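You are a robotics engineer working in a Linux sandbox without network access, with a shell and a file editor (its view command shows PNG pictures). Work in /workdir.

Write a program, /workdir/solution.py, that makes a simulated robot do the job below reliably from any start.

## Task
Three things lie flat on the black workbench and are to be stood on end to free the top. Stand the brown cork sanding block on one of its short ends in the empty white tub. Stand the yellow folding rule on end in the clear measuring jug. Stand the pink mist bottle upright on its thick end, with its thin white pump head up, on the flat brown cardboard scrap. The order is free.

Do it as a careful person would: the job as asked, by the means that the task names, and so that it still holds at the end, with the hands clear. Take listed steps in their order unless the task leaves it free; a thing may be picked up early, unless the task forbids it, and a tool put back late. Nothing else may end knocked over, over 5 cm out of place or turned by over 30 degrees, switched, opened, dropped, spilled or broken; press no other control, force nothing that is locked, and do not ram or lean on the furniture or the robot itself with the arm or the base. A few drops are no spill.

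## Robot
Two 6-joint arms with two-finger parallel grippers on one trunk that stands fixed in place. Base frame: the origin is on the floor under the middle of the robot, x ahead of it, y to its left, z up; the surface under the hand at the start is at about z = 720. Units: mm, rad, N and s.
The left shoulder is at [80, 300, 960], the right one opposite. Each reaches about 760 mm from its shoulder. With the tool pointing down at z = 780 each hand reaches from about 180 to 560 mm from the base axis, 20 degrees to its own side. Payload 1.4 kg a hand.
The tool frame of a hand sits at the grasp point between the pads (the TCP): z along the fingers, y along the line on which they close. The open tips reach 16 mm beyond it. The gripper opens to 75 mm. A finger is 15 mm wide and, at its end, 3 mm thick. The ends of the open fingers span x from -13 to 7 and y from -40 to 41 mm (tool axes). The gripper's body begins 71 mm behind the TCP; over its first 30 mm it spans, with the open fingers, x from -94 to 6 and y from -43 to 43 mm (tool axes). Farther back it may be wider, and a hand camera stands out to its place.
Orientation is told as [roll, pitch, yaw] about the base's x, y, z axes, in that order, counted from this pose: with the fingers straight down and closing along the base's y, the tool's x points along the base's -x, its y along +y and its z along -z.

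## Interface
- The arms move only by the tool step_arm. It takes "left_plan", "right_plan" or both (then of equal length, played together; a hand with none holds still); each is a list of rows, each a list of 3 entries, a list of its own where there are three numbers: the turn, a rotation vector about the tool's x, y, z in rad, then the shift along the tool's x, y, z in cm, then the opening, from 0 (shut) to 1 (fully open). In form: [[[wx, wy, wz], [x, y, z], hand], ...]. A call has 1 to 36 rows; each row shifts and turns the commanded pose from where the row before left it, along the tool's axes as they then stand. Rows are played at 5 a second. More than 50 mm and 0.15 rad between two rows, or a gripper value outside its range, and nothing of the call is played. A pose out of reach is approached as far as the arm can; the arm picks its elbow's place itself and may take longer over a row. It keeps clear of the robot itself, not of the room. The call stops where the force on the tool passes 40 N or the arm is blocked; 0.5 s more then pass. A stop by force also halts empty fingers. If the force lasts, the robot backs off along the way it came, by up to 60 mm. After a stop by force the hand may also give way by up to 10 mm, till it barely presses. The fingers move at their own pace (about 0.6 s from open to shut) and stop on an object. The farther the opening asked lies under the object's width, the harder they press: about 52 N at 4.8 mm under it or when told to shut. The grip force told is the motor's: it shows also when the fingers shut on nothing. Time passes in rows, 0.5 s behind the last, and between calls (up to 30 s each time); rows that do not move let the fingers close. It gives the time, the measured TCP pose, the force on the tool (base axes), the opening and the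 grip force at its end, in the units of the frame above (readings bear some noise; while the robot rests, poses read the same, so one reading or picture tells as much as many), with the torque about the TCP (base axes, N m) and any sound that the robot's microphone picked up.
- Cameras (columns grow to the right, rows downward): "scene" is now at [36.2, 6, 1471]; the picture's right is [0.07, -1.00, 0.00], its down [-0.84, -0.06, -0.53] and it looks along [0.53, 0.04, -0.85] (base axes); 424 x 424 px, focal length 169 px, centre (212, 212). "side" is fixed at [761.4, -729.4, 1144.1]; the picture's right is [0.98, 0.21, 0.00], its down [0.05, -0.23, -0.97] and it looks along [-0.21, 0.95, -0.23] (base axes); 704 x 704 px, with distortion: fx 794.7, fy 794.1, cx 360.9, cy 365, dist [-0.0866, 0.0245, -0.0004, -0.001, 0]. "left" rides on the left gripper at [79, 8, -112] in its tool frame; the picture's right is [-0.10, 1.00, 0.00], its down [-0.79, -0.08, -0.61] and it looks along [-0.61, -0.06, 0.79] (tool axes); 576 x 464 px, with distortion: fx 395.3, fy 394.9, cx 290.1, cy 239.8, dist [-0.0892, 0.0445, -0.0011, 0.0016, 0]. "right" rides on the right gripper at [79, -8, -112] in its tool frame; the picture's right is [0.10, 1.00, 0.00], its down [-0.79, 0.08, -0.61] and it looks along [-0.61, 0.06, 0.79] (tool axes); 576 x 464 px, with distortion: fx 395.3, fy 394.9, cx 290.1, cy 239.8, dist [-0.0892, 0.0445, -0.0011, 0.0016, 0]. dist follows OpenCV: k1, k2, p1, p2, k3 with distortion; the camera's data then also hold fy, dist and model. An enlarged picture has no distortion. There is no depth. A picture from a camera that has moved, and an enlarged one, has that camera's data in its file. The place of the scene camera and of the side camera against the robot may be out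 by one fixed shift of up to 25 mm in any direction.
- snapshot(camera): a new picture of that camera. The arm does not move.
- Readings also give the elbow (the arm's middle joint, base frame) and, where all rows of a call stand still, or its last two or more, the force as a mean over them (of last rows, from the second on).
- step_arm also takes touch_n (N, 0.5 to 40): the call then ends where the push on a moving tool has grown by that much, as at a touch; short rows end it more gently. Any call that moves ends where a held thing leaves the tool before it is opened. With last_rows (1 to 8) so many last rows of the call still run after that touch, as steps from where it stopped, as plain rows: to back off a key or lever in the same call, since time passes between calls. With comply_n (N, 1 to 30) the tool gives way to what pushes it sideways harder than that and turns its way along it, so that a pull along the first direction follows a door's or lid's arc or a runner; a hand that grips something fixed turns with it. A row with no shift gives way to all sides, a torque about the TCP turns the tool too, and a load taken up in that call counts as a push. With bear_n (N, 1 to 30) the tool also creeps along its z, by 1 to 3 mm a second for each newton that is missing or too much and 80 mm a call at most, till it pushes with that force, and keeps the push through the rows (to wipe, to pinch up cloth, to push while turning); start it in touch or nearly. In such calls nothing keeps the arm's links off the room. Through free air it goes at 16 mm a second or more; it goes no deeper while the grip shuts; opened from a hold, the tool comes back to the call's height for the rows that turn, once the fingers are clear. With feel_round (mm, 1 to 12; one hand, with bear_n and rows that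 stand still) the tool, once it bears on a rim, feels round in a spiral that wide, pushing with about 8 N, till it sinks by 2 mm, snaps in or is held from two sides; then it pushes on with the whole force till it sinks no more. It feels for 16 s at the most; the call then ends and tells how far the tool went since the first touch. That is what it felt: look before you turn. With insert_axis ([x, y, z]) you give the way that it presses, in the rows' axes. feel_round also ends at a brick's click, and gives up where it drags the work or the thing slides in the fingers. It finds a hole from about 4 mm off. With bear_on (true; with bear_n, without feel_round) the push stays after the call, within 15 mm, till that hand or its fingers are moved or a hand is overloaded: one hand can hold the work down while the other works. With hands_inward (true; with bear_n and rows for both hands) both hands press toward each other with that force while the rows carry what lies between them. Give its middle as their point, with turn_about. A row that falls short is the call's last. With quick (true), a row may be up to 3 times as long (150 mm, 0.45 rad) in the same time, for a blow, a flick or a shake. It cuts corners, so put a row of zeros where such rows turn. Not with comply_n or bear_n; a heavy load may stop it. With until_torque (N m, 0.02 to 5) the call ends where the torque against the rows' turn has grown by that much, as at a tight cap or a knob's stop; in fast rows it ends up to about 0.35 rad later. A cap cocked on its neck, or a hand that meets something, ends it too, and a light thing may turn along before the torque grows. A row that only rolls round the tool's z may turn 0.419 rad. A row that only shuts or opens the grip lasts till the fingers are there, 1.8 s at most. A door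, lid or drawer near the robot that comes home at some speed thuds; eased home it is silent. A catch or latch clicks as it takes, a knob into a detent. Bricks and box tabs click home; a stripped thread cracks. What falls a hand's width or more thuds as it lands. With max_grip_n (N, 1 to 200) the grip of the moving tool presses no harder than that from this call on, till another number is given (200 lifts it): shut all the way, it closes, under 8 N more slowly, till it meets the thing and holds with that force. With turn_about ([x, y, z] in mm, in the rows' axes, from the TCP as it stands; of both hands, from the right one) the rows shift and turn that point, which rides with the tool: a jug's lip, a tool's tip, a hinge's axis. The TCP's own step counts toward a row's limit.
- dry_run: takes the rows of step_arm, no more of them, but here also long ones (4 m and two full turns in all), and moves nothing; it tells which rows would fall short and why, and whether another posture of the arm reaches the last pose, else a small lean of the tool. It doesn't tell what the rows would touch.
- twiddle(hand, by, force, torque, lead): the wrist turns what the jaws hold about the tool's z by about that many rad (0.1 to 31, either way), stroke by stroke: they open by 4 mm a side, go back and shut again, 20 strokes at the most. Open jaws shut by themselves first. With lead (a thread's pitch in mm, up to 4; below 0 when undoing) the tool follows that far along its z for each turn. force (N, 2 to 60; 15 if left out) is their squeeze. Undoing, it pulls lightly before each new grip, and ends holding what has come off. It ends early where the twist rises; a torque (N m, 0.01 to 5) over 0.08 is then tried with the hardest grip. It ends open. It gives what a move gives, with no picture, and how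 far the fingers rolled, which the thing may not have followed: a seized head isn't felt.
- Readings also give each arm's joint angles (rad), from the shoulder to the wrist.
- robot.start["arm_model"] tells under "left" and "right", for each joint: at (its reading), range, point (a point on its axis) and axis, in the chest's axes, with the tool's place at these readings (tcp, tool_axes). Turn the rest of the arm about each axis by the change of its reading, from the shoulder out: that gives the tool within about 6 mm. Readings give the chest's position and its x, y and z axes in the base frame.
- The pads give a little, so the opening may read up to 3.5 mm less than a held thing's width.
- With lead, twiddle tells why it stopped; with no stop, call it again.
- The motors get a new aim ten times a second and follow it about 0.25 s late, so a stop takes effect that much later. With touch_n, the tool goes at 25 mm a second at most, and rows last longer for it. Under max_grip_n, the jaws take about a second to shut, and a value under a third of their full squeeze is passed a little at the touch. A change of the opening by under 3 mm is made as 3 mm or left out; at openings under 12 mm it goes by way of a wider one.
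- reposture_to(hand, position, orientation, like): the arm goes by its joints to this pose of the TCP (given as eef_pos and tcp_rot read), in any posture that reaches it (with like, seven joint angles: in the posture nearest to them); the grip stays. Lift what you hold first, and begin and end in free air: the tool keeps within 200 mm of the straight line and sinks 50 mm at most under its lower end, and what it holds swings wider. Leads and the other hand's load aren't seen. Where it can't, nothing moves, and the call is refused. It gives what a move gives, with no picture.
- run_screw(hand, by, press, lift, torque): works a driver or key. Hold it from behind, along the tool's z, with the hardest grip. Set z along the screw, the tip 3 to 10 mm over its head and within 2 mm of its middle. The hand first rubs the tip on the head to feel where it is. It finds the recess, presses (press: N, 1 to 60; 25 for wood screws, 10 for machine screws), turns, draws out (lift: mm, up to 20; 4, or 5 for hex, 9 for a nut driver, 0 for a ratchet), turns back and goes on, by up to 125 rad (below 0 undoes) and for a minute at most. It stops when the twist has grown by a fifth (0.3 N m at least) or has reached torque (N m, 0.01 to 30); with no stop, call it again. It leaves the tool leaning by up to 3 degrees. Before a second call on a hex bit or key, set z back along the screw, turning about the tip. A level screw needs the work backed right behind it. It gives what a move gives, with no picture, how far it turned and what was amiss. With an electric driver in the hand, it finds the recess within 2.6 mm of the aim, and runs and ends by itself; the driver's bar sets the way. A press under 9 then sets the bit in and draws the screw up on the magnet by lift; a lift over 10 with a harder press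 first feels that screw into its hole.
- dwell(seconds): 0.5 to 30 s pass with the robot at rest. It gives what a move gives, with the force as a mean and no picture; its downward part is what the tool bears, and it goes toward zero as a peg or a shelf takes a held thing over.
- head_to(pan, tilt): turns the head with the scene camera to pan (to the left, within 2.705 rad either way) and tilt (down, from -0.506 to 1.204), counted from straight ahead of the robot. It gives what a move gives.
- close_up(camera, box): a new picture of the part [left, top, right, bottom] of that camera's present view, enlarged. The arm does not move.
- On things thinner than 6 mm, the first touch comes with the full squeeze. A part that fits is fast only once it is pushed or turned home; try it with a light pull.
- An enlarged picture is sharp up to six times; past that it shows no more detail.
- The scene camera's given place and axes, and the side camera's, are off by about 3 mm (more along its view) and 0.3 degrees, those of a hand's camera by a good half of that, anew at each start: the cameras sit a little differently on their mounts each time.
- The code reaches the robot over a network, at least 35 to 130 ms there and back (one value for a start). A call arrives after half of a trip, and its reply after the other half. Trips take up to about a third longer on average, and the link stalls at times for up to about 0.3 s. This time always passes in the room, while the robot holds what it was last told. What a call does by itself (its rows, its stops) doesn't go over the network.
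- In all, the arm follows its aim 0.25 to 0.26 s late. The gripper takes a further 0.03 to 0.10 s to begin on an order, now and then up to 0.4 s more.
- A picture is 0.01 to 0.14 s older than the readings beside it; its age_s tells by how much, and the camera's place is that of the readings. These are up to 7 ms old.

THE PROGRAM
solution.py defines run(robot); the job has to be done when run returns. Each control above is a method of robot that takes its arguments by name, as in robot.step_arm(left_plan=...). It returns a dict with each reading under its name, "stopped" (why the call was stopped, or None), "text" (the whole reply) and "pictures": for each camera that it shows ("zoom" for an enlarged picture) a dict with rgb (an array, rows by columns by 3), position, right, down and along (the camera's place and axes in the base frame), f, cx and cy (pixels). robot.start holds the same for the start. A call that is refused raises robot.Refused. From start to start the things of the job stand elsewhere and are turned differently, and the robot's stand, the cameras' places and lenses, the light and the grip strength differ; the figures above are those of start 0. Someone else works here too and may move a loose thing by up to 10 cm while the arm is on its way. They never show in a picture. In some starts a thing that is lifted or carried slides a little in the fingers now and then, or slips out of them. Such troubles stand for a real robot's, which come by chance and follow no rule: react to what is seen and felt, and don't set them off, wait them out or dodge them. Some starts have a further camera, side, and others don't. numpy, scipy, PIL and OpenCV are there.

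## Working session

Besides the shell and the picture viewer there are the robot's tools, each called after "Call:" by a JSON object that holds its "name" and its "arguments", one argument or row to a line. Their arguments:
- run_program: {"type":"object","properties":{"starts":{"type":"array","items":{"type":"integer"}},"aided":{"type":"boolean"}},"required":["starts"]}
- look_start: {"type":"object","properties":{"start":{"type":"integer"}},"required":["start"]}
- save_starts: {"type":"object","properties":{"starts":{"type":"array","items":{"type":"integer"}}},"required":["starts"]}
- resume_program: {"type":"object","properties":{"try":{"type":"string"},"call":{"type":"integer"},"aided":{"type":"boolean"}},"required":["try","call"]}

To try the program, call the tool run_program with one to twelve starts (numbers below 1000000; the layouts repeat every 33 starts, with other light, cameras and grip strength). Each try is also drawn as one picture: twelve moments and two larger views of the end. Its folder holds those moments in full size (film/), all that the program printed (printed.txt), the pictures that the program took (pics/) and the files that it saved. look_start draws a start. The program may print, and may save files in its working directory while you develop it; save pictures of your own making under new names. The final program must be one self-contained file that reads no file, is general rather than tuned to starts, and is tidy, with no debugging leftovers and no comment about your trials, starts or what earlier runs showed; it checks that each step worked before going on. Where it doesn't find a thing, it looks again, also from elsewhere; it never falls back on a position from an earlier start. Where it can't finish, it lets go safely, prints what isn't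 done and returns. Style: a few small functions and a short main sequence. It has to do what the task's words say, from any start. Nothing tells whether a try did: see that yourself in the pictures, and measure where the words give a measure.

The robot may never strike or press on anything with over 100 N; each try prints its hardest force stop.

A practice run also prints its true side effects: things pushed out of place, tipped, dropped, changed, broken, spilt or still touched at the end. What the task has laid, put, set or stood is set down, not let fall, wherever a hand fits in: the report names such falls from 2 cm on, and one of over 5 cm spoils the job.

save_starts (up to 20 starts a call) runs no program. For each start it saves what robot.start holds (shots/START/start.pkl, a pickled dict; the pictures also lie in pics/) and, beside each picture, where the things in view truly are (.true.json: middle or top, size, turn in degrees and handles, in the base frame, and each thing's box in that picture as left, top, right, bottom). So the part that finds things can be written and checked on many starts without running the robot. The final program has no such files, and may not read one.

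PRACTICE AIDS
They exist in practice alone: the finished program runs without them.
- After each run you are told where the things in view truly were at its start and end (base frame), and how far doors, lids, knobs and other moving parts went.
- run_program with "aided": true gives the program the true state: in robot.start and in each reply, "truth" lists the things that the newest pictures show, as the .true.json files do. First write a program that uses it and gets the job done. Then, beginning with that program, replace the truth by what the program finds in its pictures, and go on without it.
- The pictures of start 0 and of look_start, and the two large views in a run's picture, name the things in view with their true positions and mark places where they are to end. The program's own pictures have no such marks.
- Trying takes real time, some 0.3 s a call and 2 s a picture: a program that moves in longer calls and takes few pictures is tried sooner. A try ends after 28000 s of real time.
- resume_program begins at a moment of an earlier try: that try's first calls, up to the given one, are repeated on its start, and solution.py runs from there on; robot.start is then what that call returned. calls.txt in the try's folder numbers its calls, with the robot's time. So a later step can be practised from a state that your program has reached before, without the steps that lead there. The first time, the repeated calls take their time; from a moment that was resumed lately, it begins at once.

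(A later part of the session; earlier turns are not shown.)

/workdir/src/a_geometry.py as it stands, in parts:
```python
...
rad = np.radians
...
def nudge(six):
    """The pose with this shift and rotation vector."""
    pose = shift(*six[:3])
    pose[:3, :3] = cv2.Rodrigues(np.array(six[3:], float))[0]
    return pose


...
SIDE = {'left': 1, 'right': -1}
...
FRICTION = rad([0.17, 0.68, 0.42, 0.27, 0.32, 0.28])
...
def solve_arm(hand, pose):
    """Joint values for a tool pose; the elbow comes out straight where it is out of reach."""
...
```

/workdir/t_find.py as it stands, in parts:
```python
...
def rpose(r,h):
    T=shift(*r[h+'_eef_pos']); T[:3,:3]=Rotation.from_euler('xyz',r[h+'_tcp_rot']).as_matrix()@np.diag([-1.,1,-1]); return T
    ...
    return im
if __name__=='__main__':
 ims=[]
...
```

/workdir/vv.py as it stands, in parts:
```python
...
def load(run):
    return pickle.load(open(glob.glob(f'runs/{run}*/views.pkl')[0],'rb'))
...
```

```bash
cd /workdir; cat > t_fr.py <<'E'
from t_find import *
import matplotlib; matplotlib.use('Agg'); import matplotlib.pyplot as plt
np.set_printoptions(precision=2)
def series(run):
    start,M=pickle.load(open(run+'/moves.pkl','rb')); C={h:rpose(start,h) for h in SIDE}; out={h:[] for h in SIDE}; last={h:solve_arm(h,C[h]) for h in SIDE}
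    for k,r,off,held,T in M:
        for h in SIDE:
            if h+'_plan' in k:
                path=[solve_arm(h,C[h])]
                for w,t,g in k[h+'_plan']: C[h]=C[h]@nudge([*(np.array(t)*10),*w]); path.append(solve_arm(h,C[h]))
                q=solve_arm(h,rpose(r,h)); out[h].append((np.array(path),last[h],q,bool(held),r[h+'_force'])); last[h]=q
    return out
if __name__=='__main__':
  runs=sorted(glob.glob('runs/'+sys.argv[1]+'*')); fig,ax=plt.subplots(len(runs),6,figsize=(16,2.8*len(runs)),squeeze=False)
  for i,run in enumerate(runs):
    S=series(run)
    for h,c in zip(SIDE,'br'):
        d=np.degrees([s[2]-s[1] for s in S[h]]); lag=np.degrees([s[0][-1]-s[2] for s in S[h]])
        for j in range(6): ax[i,j].plot(np.arcsinh(d[:,j]*2),lag[:,j],c+'.',ms=4); ax[i,j].grid(True); ax[i,j].set_ylim(-2,2)
  plt.tight_layout(); plt.savefig('m.png',dpi=90)
E
python t_fr.py 010
```

```text
Traceback (most recent call last):
  File "/workdir/t_fr.py", line 2, in <module>
    import matplotlib; matplotlib.use('Agg'); import matplotlib.pyplot as plt
    ^^^^^^^^^^^^^^^^^
ModuleNotFoundError: No module named 'matplotlib'
```

View /workdir/m.png

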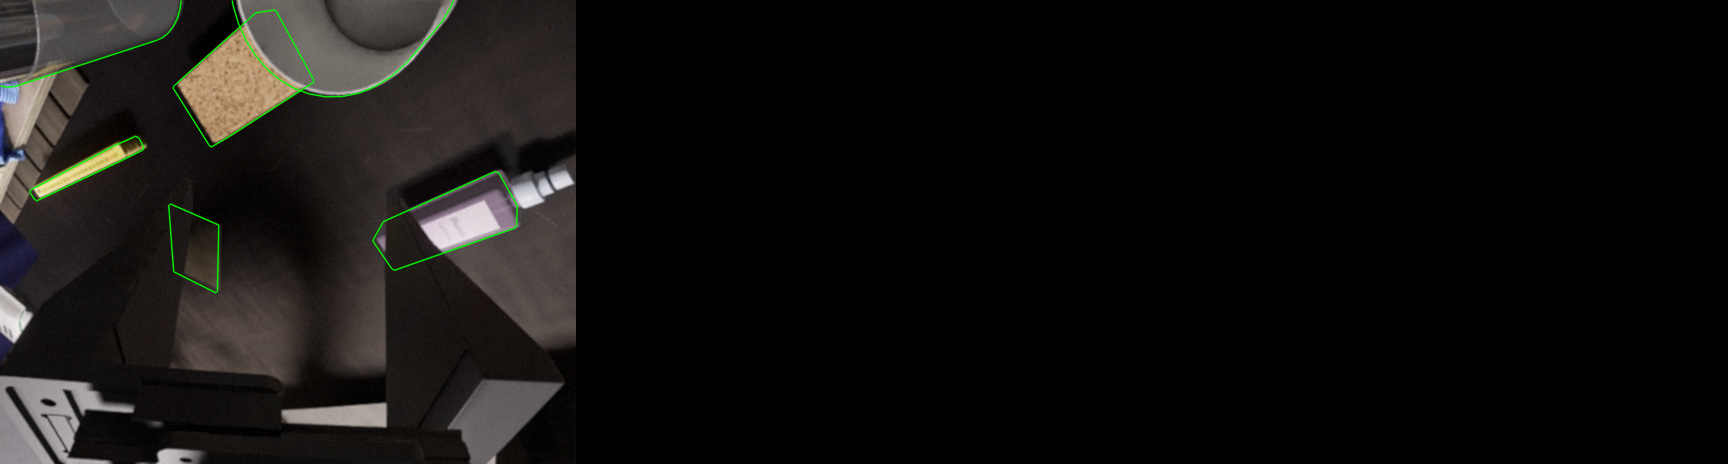

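```bash
cd /workdir; python - <<'E'
s=open('t_fr.py').read()
s=s.replace("import matplotlib; matplotlib.use('Agg'); import matplotlib.pyplot as plt\n","""def panel(sets,xl,yl,w=240,h=220):
    im=np.full((h,w,3),255,np.uint8); f=lambda x,y:(int((x-xl[0])/(xl[1]-xl[0])*w),int((yl[1]-y)/(yl[1]-yl[0])*h))
    for y in np.linspace(*yl,9): cv2.line(im,f(xl[0],y),f(xl[1],y),(215,215,215) if y else (0,0,0))
    cv2.line(im,f(0,yl[0]),f(0,yl[1]),(0,0,0)); im[:,-2:]=0; im[-2:]=0
    for X_,Y_,c in sets:
        for x,y in zip(X_,Y_): cv2.circle(im,f(x,y),2,c,-1)
    return im
""")
a=s.index("if __name__")
s=s[:a]+'''if __name__=='__main__':
  rows=[]
  for run in sorted(glob.glob('runs/'+sys.argv[1]+'*')):
    S=series(run)
    rows.append(np.hstack([panel([(np.arcsinh(2*np.degrees([s[2][j]-s[1][j] for s in S[h]])),np.degrees([s[0][-1][j]-s[2][j] for s in S[h]]),c) for h,c in zip(SIDE,((255,0,0),(0,0,255)))],(-6,6),(-2,2)) for j in range(6)]))
  cv2.imwrite('m.png',np.vstack(rows))
'''
open('t_fr.py','w').write(s)
E
python t_fr.py 010
```

```text
(no output)
```

View /workdir/m.png

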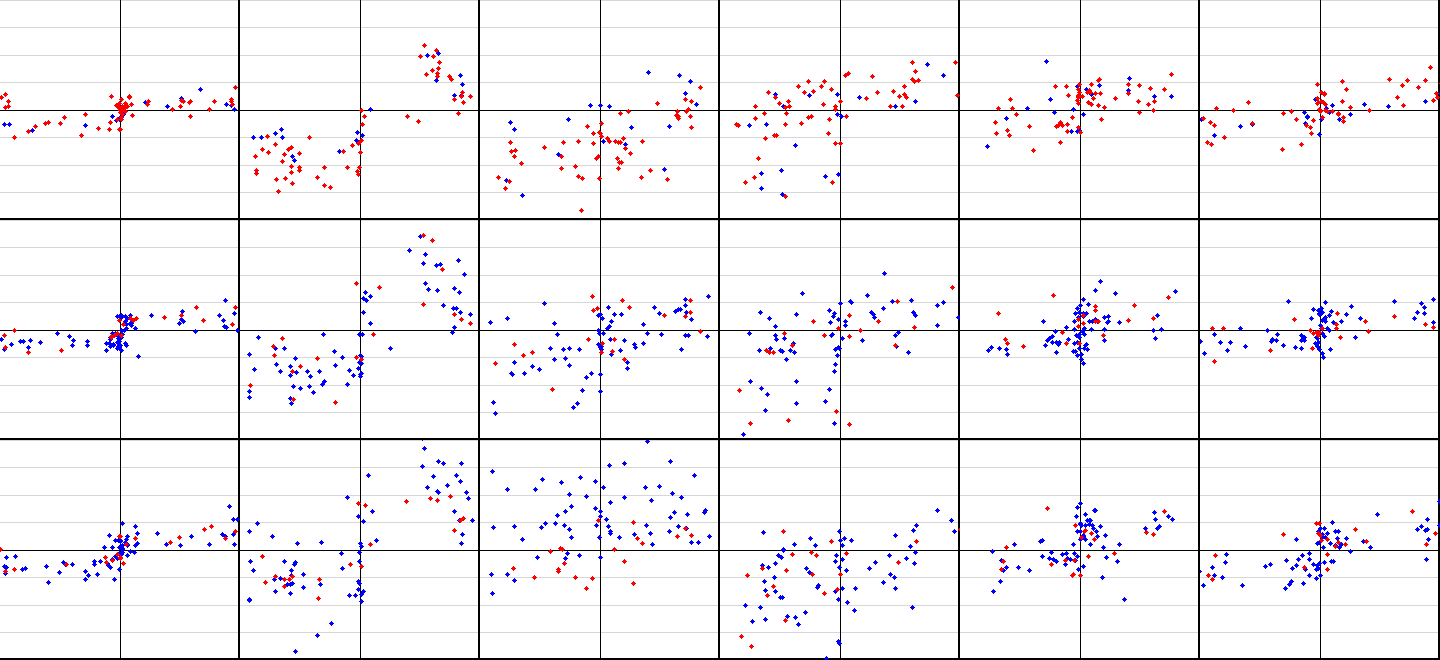

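```bash
cd /workdir; cat > t_fr2.py <<'E'
from t_fr import *
from scipy.optimize import least_squares
def data(run,h):
    start,M=pickle.load(open(run+'/moves.pkl','rb')); C0=rpose(start,h); C=np.eye(4); out=[]; last=solve_arm(h,C0)
    for k,r,off,held,T in M:
        if h+'_plan' in k:
            P=[C]
            for w,t,g in k[h+'_plan']: C=C@nudge([*(np.array(t)*10),*w]); P.append(C)
            q=solve_arm(h,rpose(r,h)); out.append((np.array(P),last,q,bool(held),len(P)-1)); last=q
    return C0,out
def predict(h,C0,out,x):
    R=[]
    for P,q0,q1,held,n in out:
        c=solve_arm(h,C0@nudge(x[:6]*[1,1,1,.01,.01,.01])@P); q=q0.copy(); f=rad(x[6:12])
        for ci in c: q=np.clip(q,ci-f,ci+f)
        R.append(np.r_[np.degrees(q1-q),np.degrees(c[-1]-q1),np.degrees(q1-q0),n,held,np.degrees(q1)])
    return np.array(R)
if __name__=='__main__':
  rows=[]
  for run in sorted(glob.glob('runs/'+sys.argv[1]+'*')):
    RR=[]
    for h in SIDE:
        C0,out=data(run,h)
        s=least_squares(lambda x:predict(h,C0,out,x)[:,:6].ravel(),np.r_[np.zeros(6),np.degrees(FRICTION)],loss='cauchy',f_scale=0.15,diff_step=1e-3,x_scale=np.r_[np.ones(6),0.1*np.ones(6)],max_nfev=30)
        C=C0@nudge(s.x[:6]*[1,1,1,.01,.01,.01]); R=predict(h,C0,out,s.x); RR.append(R)
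        print(run[-7:],h,'C0',C[:3,3].round(1),Rotation.from_matrix(C[:3,:3]*[-1,1,-1]).as_euler('xyz',degrees=True),'f',s.x[6:],'mad',1.48*np.median(np.abs(R[:,:6]),0))
    rows.append(np.hstack([panel([(np.arcsinh(2*R[:,12+j]),R[:,6+j],c) for R,c in zip(RR,((255,0,0),(0,0,255)))],(-6,6),(-2,2)) for j in range(6)]))
  cv2.imwrite('m.png',np.vstack(rows))
E
python t_fr2.py 010
```

```text
start32 left C0 [397.6 298.6 886.5] [ 0.01 -0.2  -0.52] f [0.2  0.5  0.51 0.26 0.33 0.14] mad [0.06 0.2  0.41 0.59 0.11 0.11]
start32 right C0 [ 396.  -302.7  884. ] [-0.34 -0.15 -0.08] f [0.2  0.79 0.19 0.33 0.28 0.28] mad [0.09 0.29 0.34 0.5  0.14 0.17]
_start5 left C0 [392.9 300.1 891.9] [-0.23  0.85 -0.14] f [0.22 0.75 0.35 0.35 0.25 0.29] mad [0.11 0.27 0.32 0.31 0.16 0.15]
_start5 right C0 [ 397.  -303.   884.7] [-0.37 -0.01 -0.21] f [0.18 0.73 0.47 0.22 0.28 0.17] mad [0.09 0.35 0.26 0.38 0.13 0.11]
_start9 left C0 [399.6 300.8 886.1] [-0.52 -0.11 -0.08] f [0.2  0.91 0.37 0.25 0.34 0.36] mad [0.09 0.32 0.35 0.36 0.14 0.17]
_start9 right C0 [ 397.5 -303.2  883.9] [-0.43 -0.07  0.05] f [0.22 0.69 0.34 0.45 0.29 0.28] mad [0.11 0.08 0.21 0.39 0.17 0.2 ]
```

View /workdir/m.png

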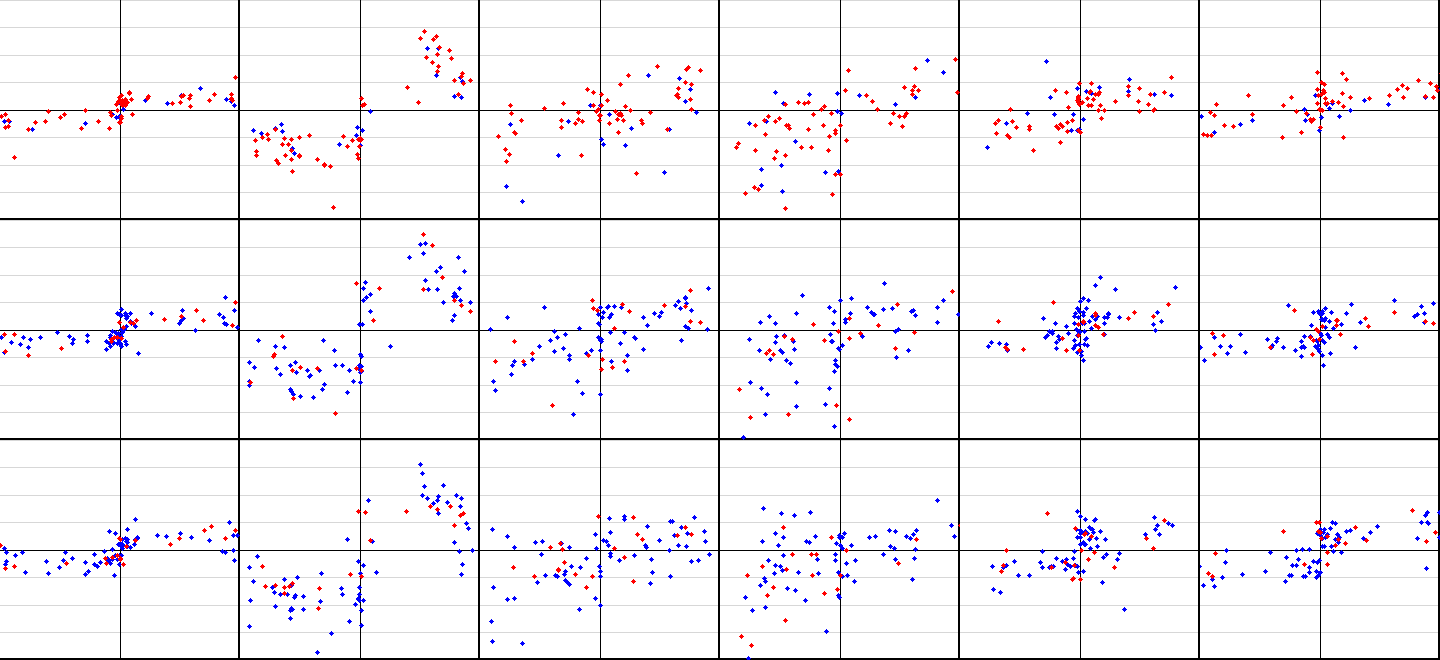

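```bash
cd /workdir; python vv.py 010_start9 20 40 41 44 54 57 67 70 84
```

```text
(no output)
```

View /workdir/m.png

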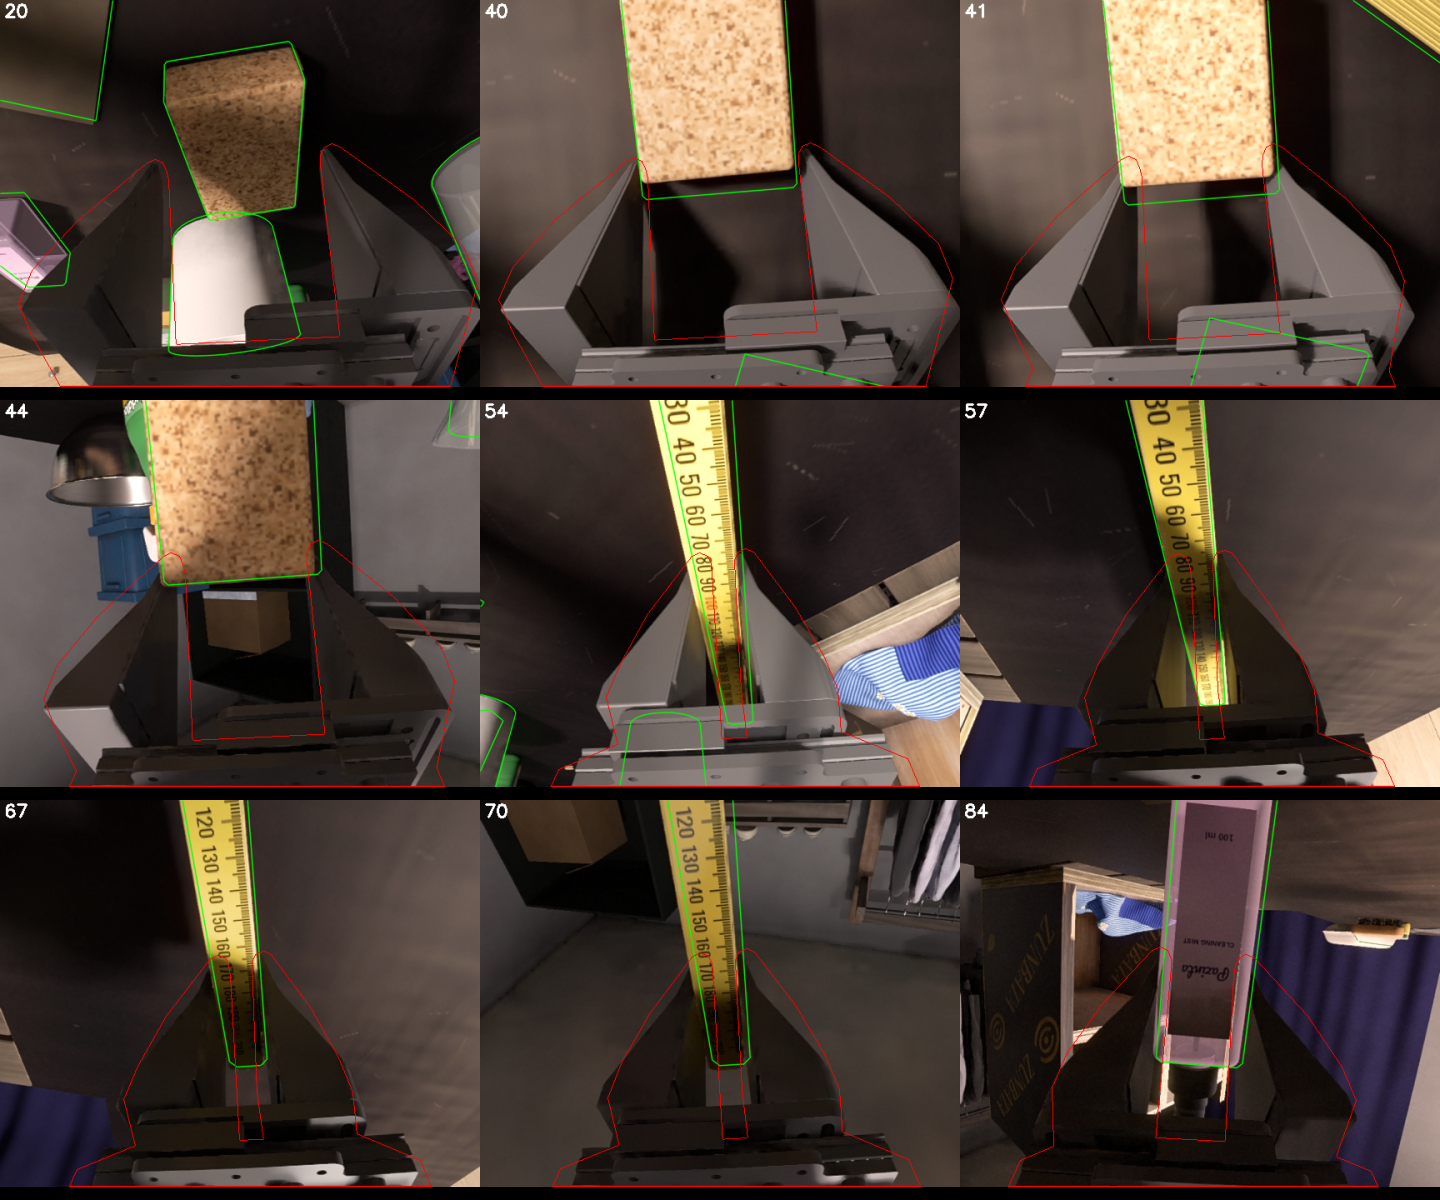

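```bash
cd /workdir && cat build.sh && wc -l src/*.py debug.py && cat src/a_geometry.py src/b_things.py
```

```text
#!/bin/bash
cd /workdir; cat src/*.py > solution.py; [ "$1" = final ] || cat debug.py >> solution.py; python -c "import ast;ast.parse(open('solution.py').read())"; wc -l solution.py
  137 src/a_geometry.py
  189 src/b_things.py
  209 src/c_belief.py
  207 src/d_room.py
  103 src/e_cell.py
  197 src/f_steps.py
   79 debug.py
 1121 total
"""Stand the sanding block in the tub, the folding rule in the jug and the mist bottle on the cardboard.

The things are found by fitting their outlines to pictures.  The same fits calibrate the scene camera and
the arms' joint offsets.  A planner picks an arm and a grasp that allow both the pick and the quarter
turn; where there is none, the thing is first laid down again at a handier place.
Lengths are mm, angles rad, poses 4 x 4 matrices in the base frame.
"""
import copy
from collections import namedtuple

import cv2
import numpy as np
from scipy.ndimage import distance_transform_edt, map_coordinates
from scipy.spatial.transform import Rotation

rad = np.radians
X, Y, Z = 0, 1, 2
BENCH = 720.0
JOBS = {'block': 'tub', 'rule': 'jug', 'bottle': 'cardboard'}


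class Setback(Exception):
    """A step did not work out."""


# ---------------------------------------------------------------- poses

def shift(x=0.0, y=0.0, z=0.0):
    pose = np.zeros(np.broadcast(x, y, z).shape + (4, 4)) + np.eye(4)
    pose[..., X, 3], pose[..., Y, 3], pose[..., Z, 3] = x, y, z
    return pose


def turn(axis, angle):
    pose = np.zeros(np.shape(angle) + (4, 4)) + np.eye(4)
    i, j = (axis + 1) % 3, (axis + 2) % 3
    pose[..., i, i] = pose[..., j, j] = np.cos(angle)
    pose[..., j, i] = np.sin(angle)
    pose[..., i, j] = -pose[..., j, i]
    return pose


def nudge(six):
    """The pose with this shift and rotation vector."""
    pose = shift(*six[:3])
    pose[:3, :3] = cv2.Rodrigues(np.array(six[3:], float))[0]
    return pose


def difference(start, end):
    """Shift and rotation vector from one pose to another, in the axes of the first."""
    step = np.linalg.inv(start) @ end
    return np.r_[step[:3, 3], Rotation.from_matrix(step[:3, :3]).as_rotvec()]


def apply(pose, points):
    return points @ np.swapaxes(pose[..., :3, :3], -1, -2) + pose[..., None, :3, 3]


def heading(pose):
    return np.arctan2(pose[Y, X], pose[X, X])


def product(*values):
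    return [a.ravel() for a in np.meshgrid(*values, indexing='ij')]


# ---------------------------------------------------------------- the arms
# Joint values: base yaw, rise of the upper arm, elbow bend, wrist pitch, wrist yaw, roll.

SIDE = {'left': 1, 'right': -1}
UPPER_ARM, FOREARM, WRIST = 264.0, 252.2, 74.0
TCP = np.array([44.0, 0.0, 166.3])
LOWEST, HIGHEST = rad([-100, -20, 9, -72, -80, -116]), rad([100, 130, 150, 100, 80, 116])
FRICTION = rad([0.17, 0.68, 0.42, 0.27, 0.32, 0.28])
FULL_OPENING, TIP = 75.0, 16.0

# The robot as balls (x, y, z, radius); a finger's y counts from its pad.
FINGER = np.array([[3, 2, 13, 3], [-2, 2, 13, 3], [4, 3, 0, 4], [-9, 4, 0, 5], [6, 4, -18, 5], [-19, 7, -16, 7],
                   [10, 7, -40, 8], [-36, 10, -38, 10], [10, 9, -62, 10], [-60, 14, -58, 14], [-84, 18, -66, 16]])
PALM = np.array([[x, y, -86, 18] for x in (-10, -78) for y in (-27, 27)])
MOTOR = np.array([[-44, 0, z, 32] for z in (-115, -150, -185)])
HAND_CAMERA = np.array([[15, 0, -114, 10], [50, 0, -114, 12], [93, 0, -114, 22]])
KNUCKLE = np.array([[0, 0, 0, 40], [WRIST, 0, 62, 40]])
LINK = np.array([[x, 0, 15, 45] for x in (-10, 60, 130, 200)])


def shoulder(hand):
    return np.array([60.0, 300.0 * SIDE[hand], 960.0])


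def frames(hand, joints):
    """Poses of upper arm, forearm, wrist and tool."""
    yaw, rise, bend, pitch, swing, roll = np.moveaxis(joints, -1, 0)
    upper = shift(*shoulder(hand)) @ turn(Z, yaw) @ shift(20) @ turn(Y, -rise)
    fore = upper @ shift(UPPER_ARM) @ turn(Y, bend)
    wrist = fore @ shift(FOREARM) @ turn(Y, pitch)
    return upper, fore, wrist, wrist @ shift(WRIST) @ turn(Z, swing) @ turn(Y, np.pi / 2) @ turn(Z, roll) @ shift(*TCP)


def tool_pose(hand, joints):
    return frames(hand, joints)[-1]


def solve_arm(hand, pose):
    """Joint values for a tool pose; the elbow comes out straight where it is out of reach."""
    centre = pose[..., :3, 3] - pose[..., :3, :3] @ TCP - shoulder(hand)
    yaw = np.arctan2(centre[..., Y], centre[..., X])
    local = turn(Z, -yaw) @ pose
    swing = np.arcsin(np.clip(local[..., Y, Z], -1, 1))
    pitch = np.arctan2(-local[..., Z, Z], local[..., X, Z])
    roll = np.arctan2(local[..., Y, X], local[..., Y, Y])
    out = np.hypot(centre[..., X], centre[..., Y]) - 20 - WRIST * np.cos(pitch)
    up = centre[..., Z] + WRIST * np.sin(pitch)
    span = np.hypot(out, up)
    bend = np.arccos(np.clip((span ** 2 - UPPER_ARM ** 2 - FOREARM ** 2) / (2 * UPPER_ARM * FOREARM), -1, 1))
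    rise = np.arctan2(up, out) + np.arctan2(FOREARM * np.sin(bend), UPPER_ARM + FOREARM * np.cos(bend))
    return np.stack([yaw, rise, bend, pitch + rise - bend, swing, roll], -1)


def carried(pose, balls):
    centres = apply(pose, balls[:, :3])
    return np.concatenate([centres, np.broadcast_to(balls[:, 3:], centres.shape[:-1] + (1,))], -1)


def finger_balls(opening):
    finger = FINGER + [0, opening / 2, 0, 0]
    return [finger, finger * [1, -1, 1, 1]]


def arm_parts(hand, joints, opening):
    """The balls of each part of an arm, the fingers first."""
    upper, fore, wrist, tool = frames(hand, joints)
    on_tool = [*finger_balls(opening), PALM, MOTOR, HAND_CAMERA + [0, 5 * SIDE[hand], 0, 0]]
    return [carried(tool, part) for part in on_tool] + [carried(wrist, KNUCKLE), carried(fore, LINK), carried(upper, LINK[2:])]


# ---------------------------------------------------------------- the things
# A box's x runs along its length (the bottle's toward its thick end); a vessel's x points to its handle.

BOXES = {'block': (110, 62, 30), 'rule': (235, 17, 34), 'bottle': (104, 34, 34), 'cardboard': (110, 70, 4)}
CHAMFER = {'block': (1.5, 1.5, 1.5), 'rule': (4, 3, 0.1), 'bottle': (2, 2, 2), 'cardboard': (0.1, 0.1, 0.1)}
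VESSELS = {'tub': (49.5, 55.0, 100.0), 'jug': (50.0, 59.5, 145.0)}  # radius at foot and rim, height
FLOOR = BENCH + 4  # the top of the cardboard and the vessels' bottoms
PUMP_HEAD = np.array([[-62, 0, 0, 12], [-82, 0, 0, 10]])
HANDLE = np.array([[72, 0, 58, 11], [90, 0, 52, 11], [92, 0, 25, 11], [92, 0, -2, 11], [90, 0, -24, 11]])
EXTRAS = {'bottle': PUMP_HEAD, 'jug': HANDLE}
NAMES = ('tub', 'block', 'rule', 'bottle', 'jug', 'cardboard')


class Thing:
    """Its pose is anchor @ nudge(correction) @ rest; while it is held, the tool takes the anchor's place."""

    def __init__(self, name, rolled=False):
        self.name, self.holder, self.anchor, self.rest, self.standing = name, None, np.eye(4), np.eye(4), False
        if name in VESSELS:
            foot, rim, height = VESSELS[name]
            self.size = np.array([2 * rim, 2 * rim, height])
            angle, top = product(rad(np.arange(0, 360, 10)), [0, 1])
            radius = np.where(top, rim, foot)
            self.corners = np.stack([radius * np.cos(angle), radius * np.sin(angle), (top - 0.5) * height], -1)
        else:
            order = [X, Z, Y] if rolled else [X, Y, Z]
            self.size, cut = np.array(BOXES[name], float)[order], np.array(CHAMFER[name])[order]
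            signs = np.stack(product([-1, 1], [-1, 1], [-1, 1]), -1)
            self.corners = np.vstack([signs * (self.size / 2 - cut * (1 - keep)) for keep in np.eye(3)])

    def balls(self):
        """Balls that fill a box-shaped thing."""
        radius = self.size.min() / 2
        spans = [np.linspace(radius - s / 2, s / 2 - radius, int(np.ceil(s / 35 + 0.7)) if s > 2 * radius else 1)
                 for s in self.size]
        corners = np.stack(product(*np.outer(self.size / 2 - 2, [-1, 1]), [2]), -1)
        return np.vstack([np.stack(product(*spans, [radius]), -1), corners, *EXTRAS.get(self.name, ())])

    def distance(self, points):
        """From points in the thing's own axes to its surface; a vessel is hollow."""
        if self.name in VESSELS:
            foot, rim, height = VESSELS[self.name]
            wall = foot + (rim - foot) * np.clip(points[..., Z] / height + 0.5, 0, 1) - 1
            gap = np.hypot(np.hypot(points[..., X], points[..., Y]) - wall, np.maximum(points[..., Z] - height / 2, 0)) - 1
        else:
            beyond = np.abs(points) - self.size / 2
            gap = np.linalg.norm(np.maximum(beyond, 0), axis=-1) + np.minimum(beyond.max(-1), 0)
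        for ball in EXTRAS.get(self.name, ()):
            gap = np.minimum(gap, np.linalg.norm(points - ball[:3], axis=-1) - ball[3])
        return gap


# ---------------------------------------------------------------- pictures

def colour_gains(camera, rgb):
    """Channel gains that undo a camera's colour cast, judged from white things or, close by, from the bench."""
    pixels = rgb.reshape(-1, 3).astype(float)
    low, high, tone = (130, 245, [1, 1, 1]) if camera == 'scene' else (15, 90, [1.04, 0.98, 0.98])
    pixels = pixels[(pixels.min(1) > low) & (pixels.max(1) < high) & (pixels.min(1) > 0.77 * pixels.max(1))]
    if len(pixels) < 500:
        return np.ones(3)
    return tone / np.median(pixels / pixels.mean(1, keepdims=True), axis=0)


def sample(image, pixels):
    """Bilinear values of an image; NaN outside it."""
    return map_coordinates(image, np.moveaxis(pixels[..., ::-1] - 0.5, -1, 0), order=1, cval=np.nan)


def between(value, low, high, soft):
    return np.clip(np.minimum(value - low, high - value) / soft + 1, 0, 1)


class View:
    """One picture with its camera and the arms' readings."""

    def __init__(self, camera, picture, gains, joints, openings):
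        self.camera, self.picture, self.joints, self.openings = camera, picture, joints, openings
        self.pose = shift(*picture['position'])
        self.pose[:3, :3] = np.array([picture['right'], picture['down'], picture['along']]).T
        self.rgb = cv2.GaussianBlur((picture['rgb'] * gains).astype(np.float32), (0, 0), 0.7)
        self.shape = self.rgb.shape[:2]
        r, g, b = np.moveaxis(cv2.GaussianBlur(self.rgb, (0, 0), 1.0), -1, 0)
        self.light = (r + g + b) / 3
        scale = np.minimum(self.light + 15, 330 - 0.85 * self.light)  # colours pale in the highlights
        self.warm, self.green = (r - b) / scale, (g - (r + b) / 2) / scale

    def project(self, pose, points):
        """Pixels of points, seen with the camera at this pose; NaN behind it."""
        local = (points - pose[:3, 3]) @ pose[:3, :3]
        depth = np.where(local[..., Z] > 5, local[..., Z], np.nan)
        x, y = local[..., X] / depth, local[..., Y] / depth
        k1, k2, p1, p2, k3 = self.picture.get('dist', np.zeros(5))
        r2 = np.minimum(x * x + y * y, 1.5)
        gain = 1 + r2 * (k1 + r2 * (k2 + r2 * k3))
        x, y = x * gain + 2 * p1 * x * y + p2 * (r2 + 2 * x * x), y * gain + p1 * (r2 + 2 * y * y) + 2 * p2 * x * y
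        return np.stack([self.picture['f'] * x + self.picture['cx'],
                         self.picture.get('fy', self.picture['f']) * y + self.picture['cy']], -1)

    def cover(self, pose, parts, margin):
        """Mask of the pixels that these convex groups of balls take up."""
        mask = np.zeros(self.shape, np.uint8)
        ring = np.stack([np.cos(np.arange(8) * np.pi / 4), np.sin(np.arange(8) * np.pi / 4)], -1)
        for balls in parts:
            pixels, depth = self.project(pose, balls[:, :3]), (balls[:, :3] - pose[:3, 3]) @ pose[:3, Z]
            if np.isfinite(pixels).all():
                radii = (balls[:, 3] + margin) * self.picture['f'] / depth
                outline = (pixels[:, None] + radii[:, None, None] * ring).reshape(-1, 2)
                cv2.fillConvexPoly(mask, cv2.convexHull(np.clip(outline, -9999, 9999).astype(np.int32)), 1)
        return mask.astype(np.float32)

    def tint(self, name):
        """An image in which the thing stands out from what lies around it by 0.2 or more."""
        warm, green, light = {'block': (1, -0.5, 0.12), 'rule': (0.3, 0.7, 0.2), 'bottle': (-0.3, -2, 0.3),
                              'cardboard': (0.6, 0.6, 0.45), 'tub': (-0.2, 0, 0.3), 'jug': (-0.3, 0.5, 0.45)}[name]
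        return warm * self.warm + green * self.green + light * np.log(self.light + 8)

    def likeness(self, name):
        """How well each pixel's colour suits the thing, from 0 to 1."""
        warm, green, light = {'block': ((0.25, 0.85), (-0.06, 0.08), (45, 255)),
                              'rule': ((0.25, 1.1), (0.13, 0.45), (35, 255)),
                              'bottle': ((-0.2, 0.1), (-0.3, -0.05), (60, 255)),
                              'cardboard': ((0.07, 0.36), (0.0, 0.09), (10, 140)),
                              'tub': ((-0.15, 0.08), (-0.03, 0.05), (110, 270)),
                              'jug': ((-0.22, 0.05), (-0.07, 0.06), (45, 150))}[name]
        return (between(self.warm, *warm, 0.1) * between(self.green, *green, 0.04)
                * between(np.log(self.light + 1), *np.log(light), 0.4))


def outline_samples(corners, pixels, spacing):
    """Points spread along the silhouette of a convex thing, and the outward directions in the picture."""
    hull = cv2.convexHull(pixels.astype(np.float32), returnPoints=False)[:, 0]
    following = np.roll(hull, -1)
    sides = pixels[following] - pixels[hull]
    lengths = np.linalg.norm(sides, axis=1)
    ends = np.cumsum(lengths)
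    along = np.linspace(0, ends[-1], int(np.clip(ends[-1] / spacing, 20, 400)), endpoint=False) + 1e-3
    side = np.searchsorted(ends, along)
    left = ((ends[side] - along) / lengths[side])[:, None]
    normals = sides[side, ::-1] * [1, -1] / lengths[side, None]
    normals *= np.sign(((pixels[hull[side]] - pixels.mean(0)) * normals).sum(1, keepdims=True))
    return corners[hull[side]] * left + corners[following[side]] * (1 - left), normals


def find_edges(view, tint, pixels, normals, reach):
    """How far along each normal the thing ends in the picture; NaN where it shows no edge."""
    steps = np.arange(-reach - 4, reach + 4.1, 0.5)
    lines = (pixels[:, None, None] + steps[:, None, None] * normals[:, None, None]
             + np.array([-2, 0, 2])[:, None] * (normals[:, ::-1] * [1, -1])[:, None, None])
    profile = sample(tint, lines).mean(-1)
    drop = np.nan_to_num(profile[:, :-8] - profile[:, 8:])
    rough = steps[4:-4][drop.argmax(1)]
    colour = np.stack([sample(view.rgb[..., c], lines).mean(-1) for c in range(3)], -1)
    change = np.nan_to_num(((colour[:, :-4] - colour[:, 4:]) ** 2).sum(-1))
    weight = change ** 2 * (np.abs(steps[2:-2] - rough[:, None] + 0.5) <= 2.5)
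    return np.where(drop.max(1) > 0.05, weight @ steps[2:-2] / (weight.sum(1) + 1e-9), np.nan)


def search(view, camera, hidden, thing, area, yaws=None):
    """The (score, x, y, yaw) at which a thing lying within the area best explains the picture."""
    tint, like = view.tint(thing.name), view.likeness(thing.name)
    tint[hidden > 0] = like[hidden > 0] = np.nan
    length, width, height = thing.size
    x, y = product(np.arange(area[0], area[1], 5.0), np.arange(area[2], area[3], 5.0))
    promising = sample(cv2.blur(np.nan_to_num(like, nan=0.5), (5, 5)),
                       view.project(camera, np.stack([x, y, 0 * x + BENCH + height * 0.7], -1))) > 0.4
    places = shift(x, y, BENCH)[promising][::1 + promising.sum() // 6000]
    if thing.name in VESSELS:
        foot, rim, _ = VESSELS[thing.name]
        normals = turn(Z, rad(np.arange(0, 360, 12)))[:, :3, X]
        low, high, yaws = normals * foot, normals * rim, [0.0]
    else:
        along, side = product(np.linspace(-0.42, 0.42, 2 + int(length / 30)), [-1, 1])
        across, end = product([-0.25, 0.25], [-1, 1])
        low = high = np.r_[np.c_[along, side / 2, 0 * side], np.c_[end / 2, across, 0 * end]] * thing.size
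        normals = np.r_[np.c_[0 * side, side, 0 * side], np.c_[end, 0 * end, 0 * end]]
        yaws = np.linspace(0, np.pi, int(length / 5), endpoint=False) if yaws is None else yaws
    best = (0.0, 0.0, 0.0, 0.0)
    for yaw in yaws if len(places) else ():
        poses, outward = places @ turn(Z, yaw), apply(turn(Z, yaw), normals)
        facing = ((camera[:3, 3] - apply(poses, low)) * outward).sum(-1, keepdims=True) > 0
        edge = np.where(facing, apply(poses, low), apply(poses, high + [0, 0, height]))
        inner, outer = view.project(camera, edge - 5 * outward), view.project(camera, edge + 5 * outward)
        evidence = np.clip((sample(tint, inner) - sample(tint, outer)) / 0.2, 0, 1) * (0.3 + 0.7 * sample(like, inner))
        score = np.nansum(evidence, 1) / (0.7 * np.isfinite(evidence).sum(1) + 0.3 * len(normals))
        best = max(best, (score.max(), *places[score.argmax(), :2, 3], yaw))
    return best
```

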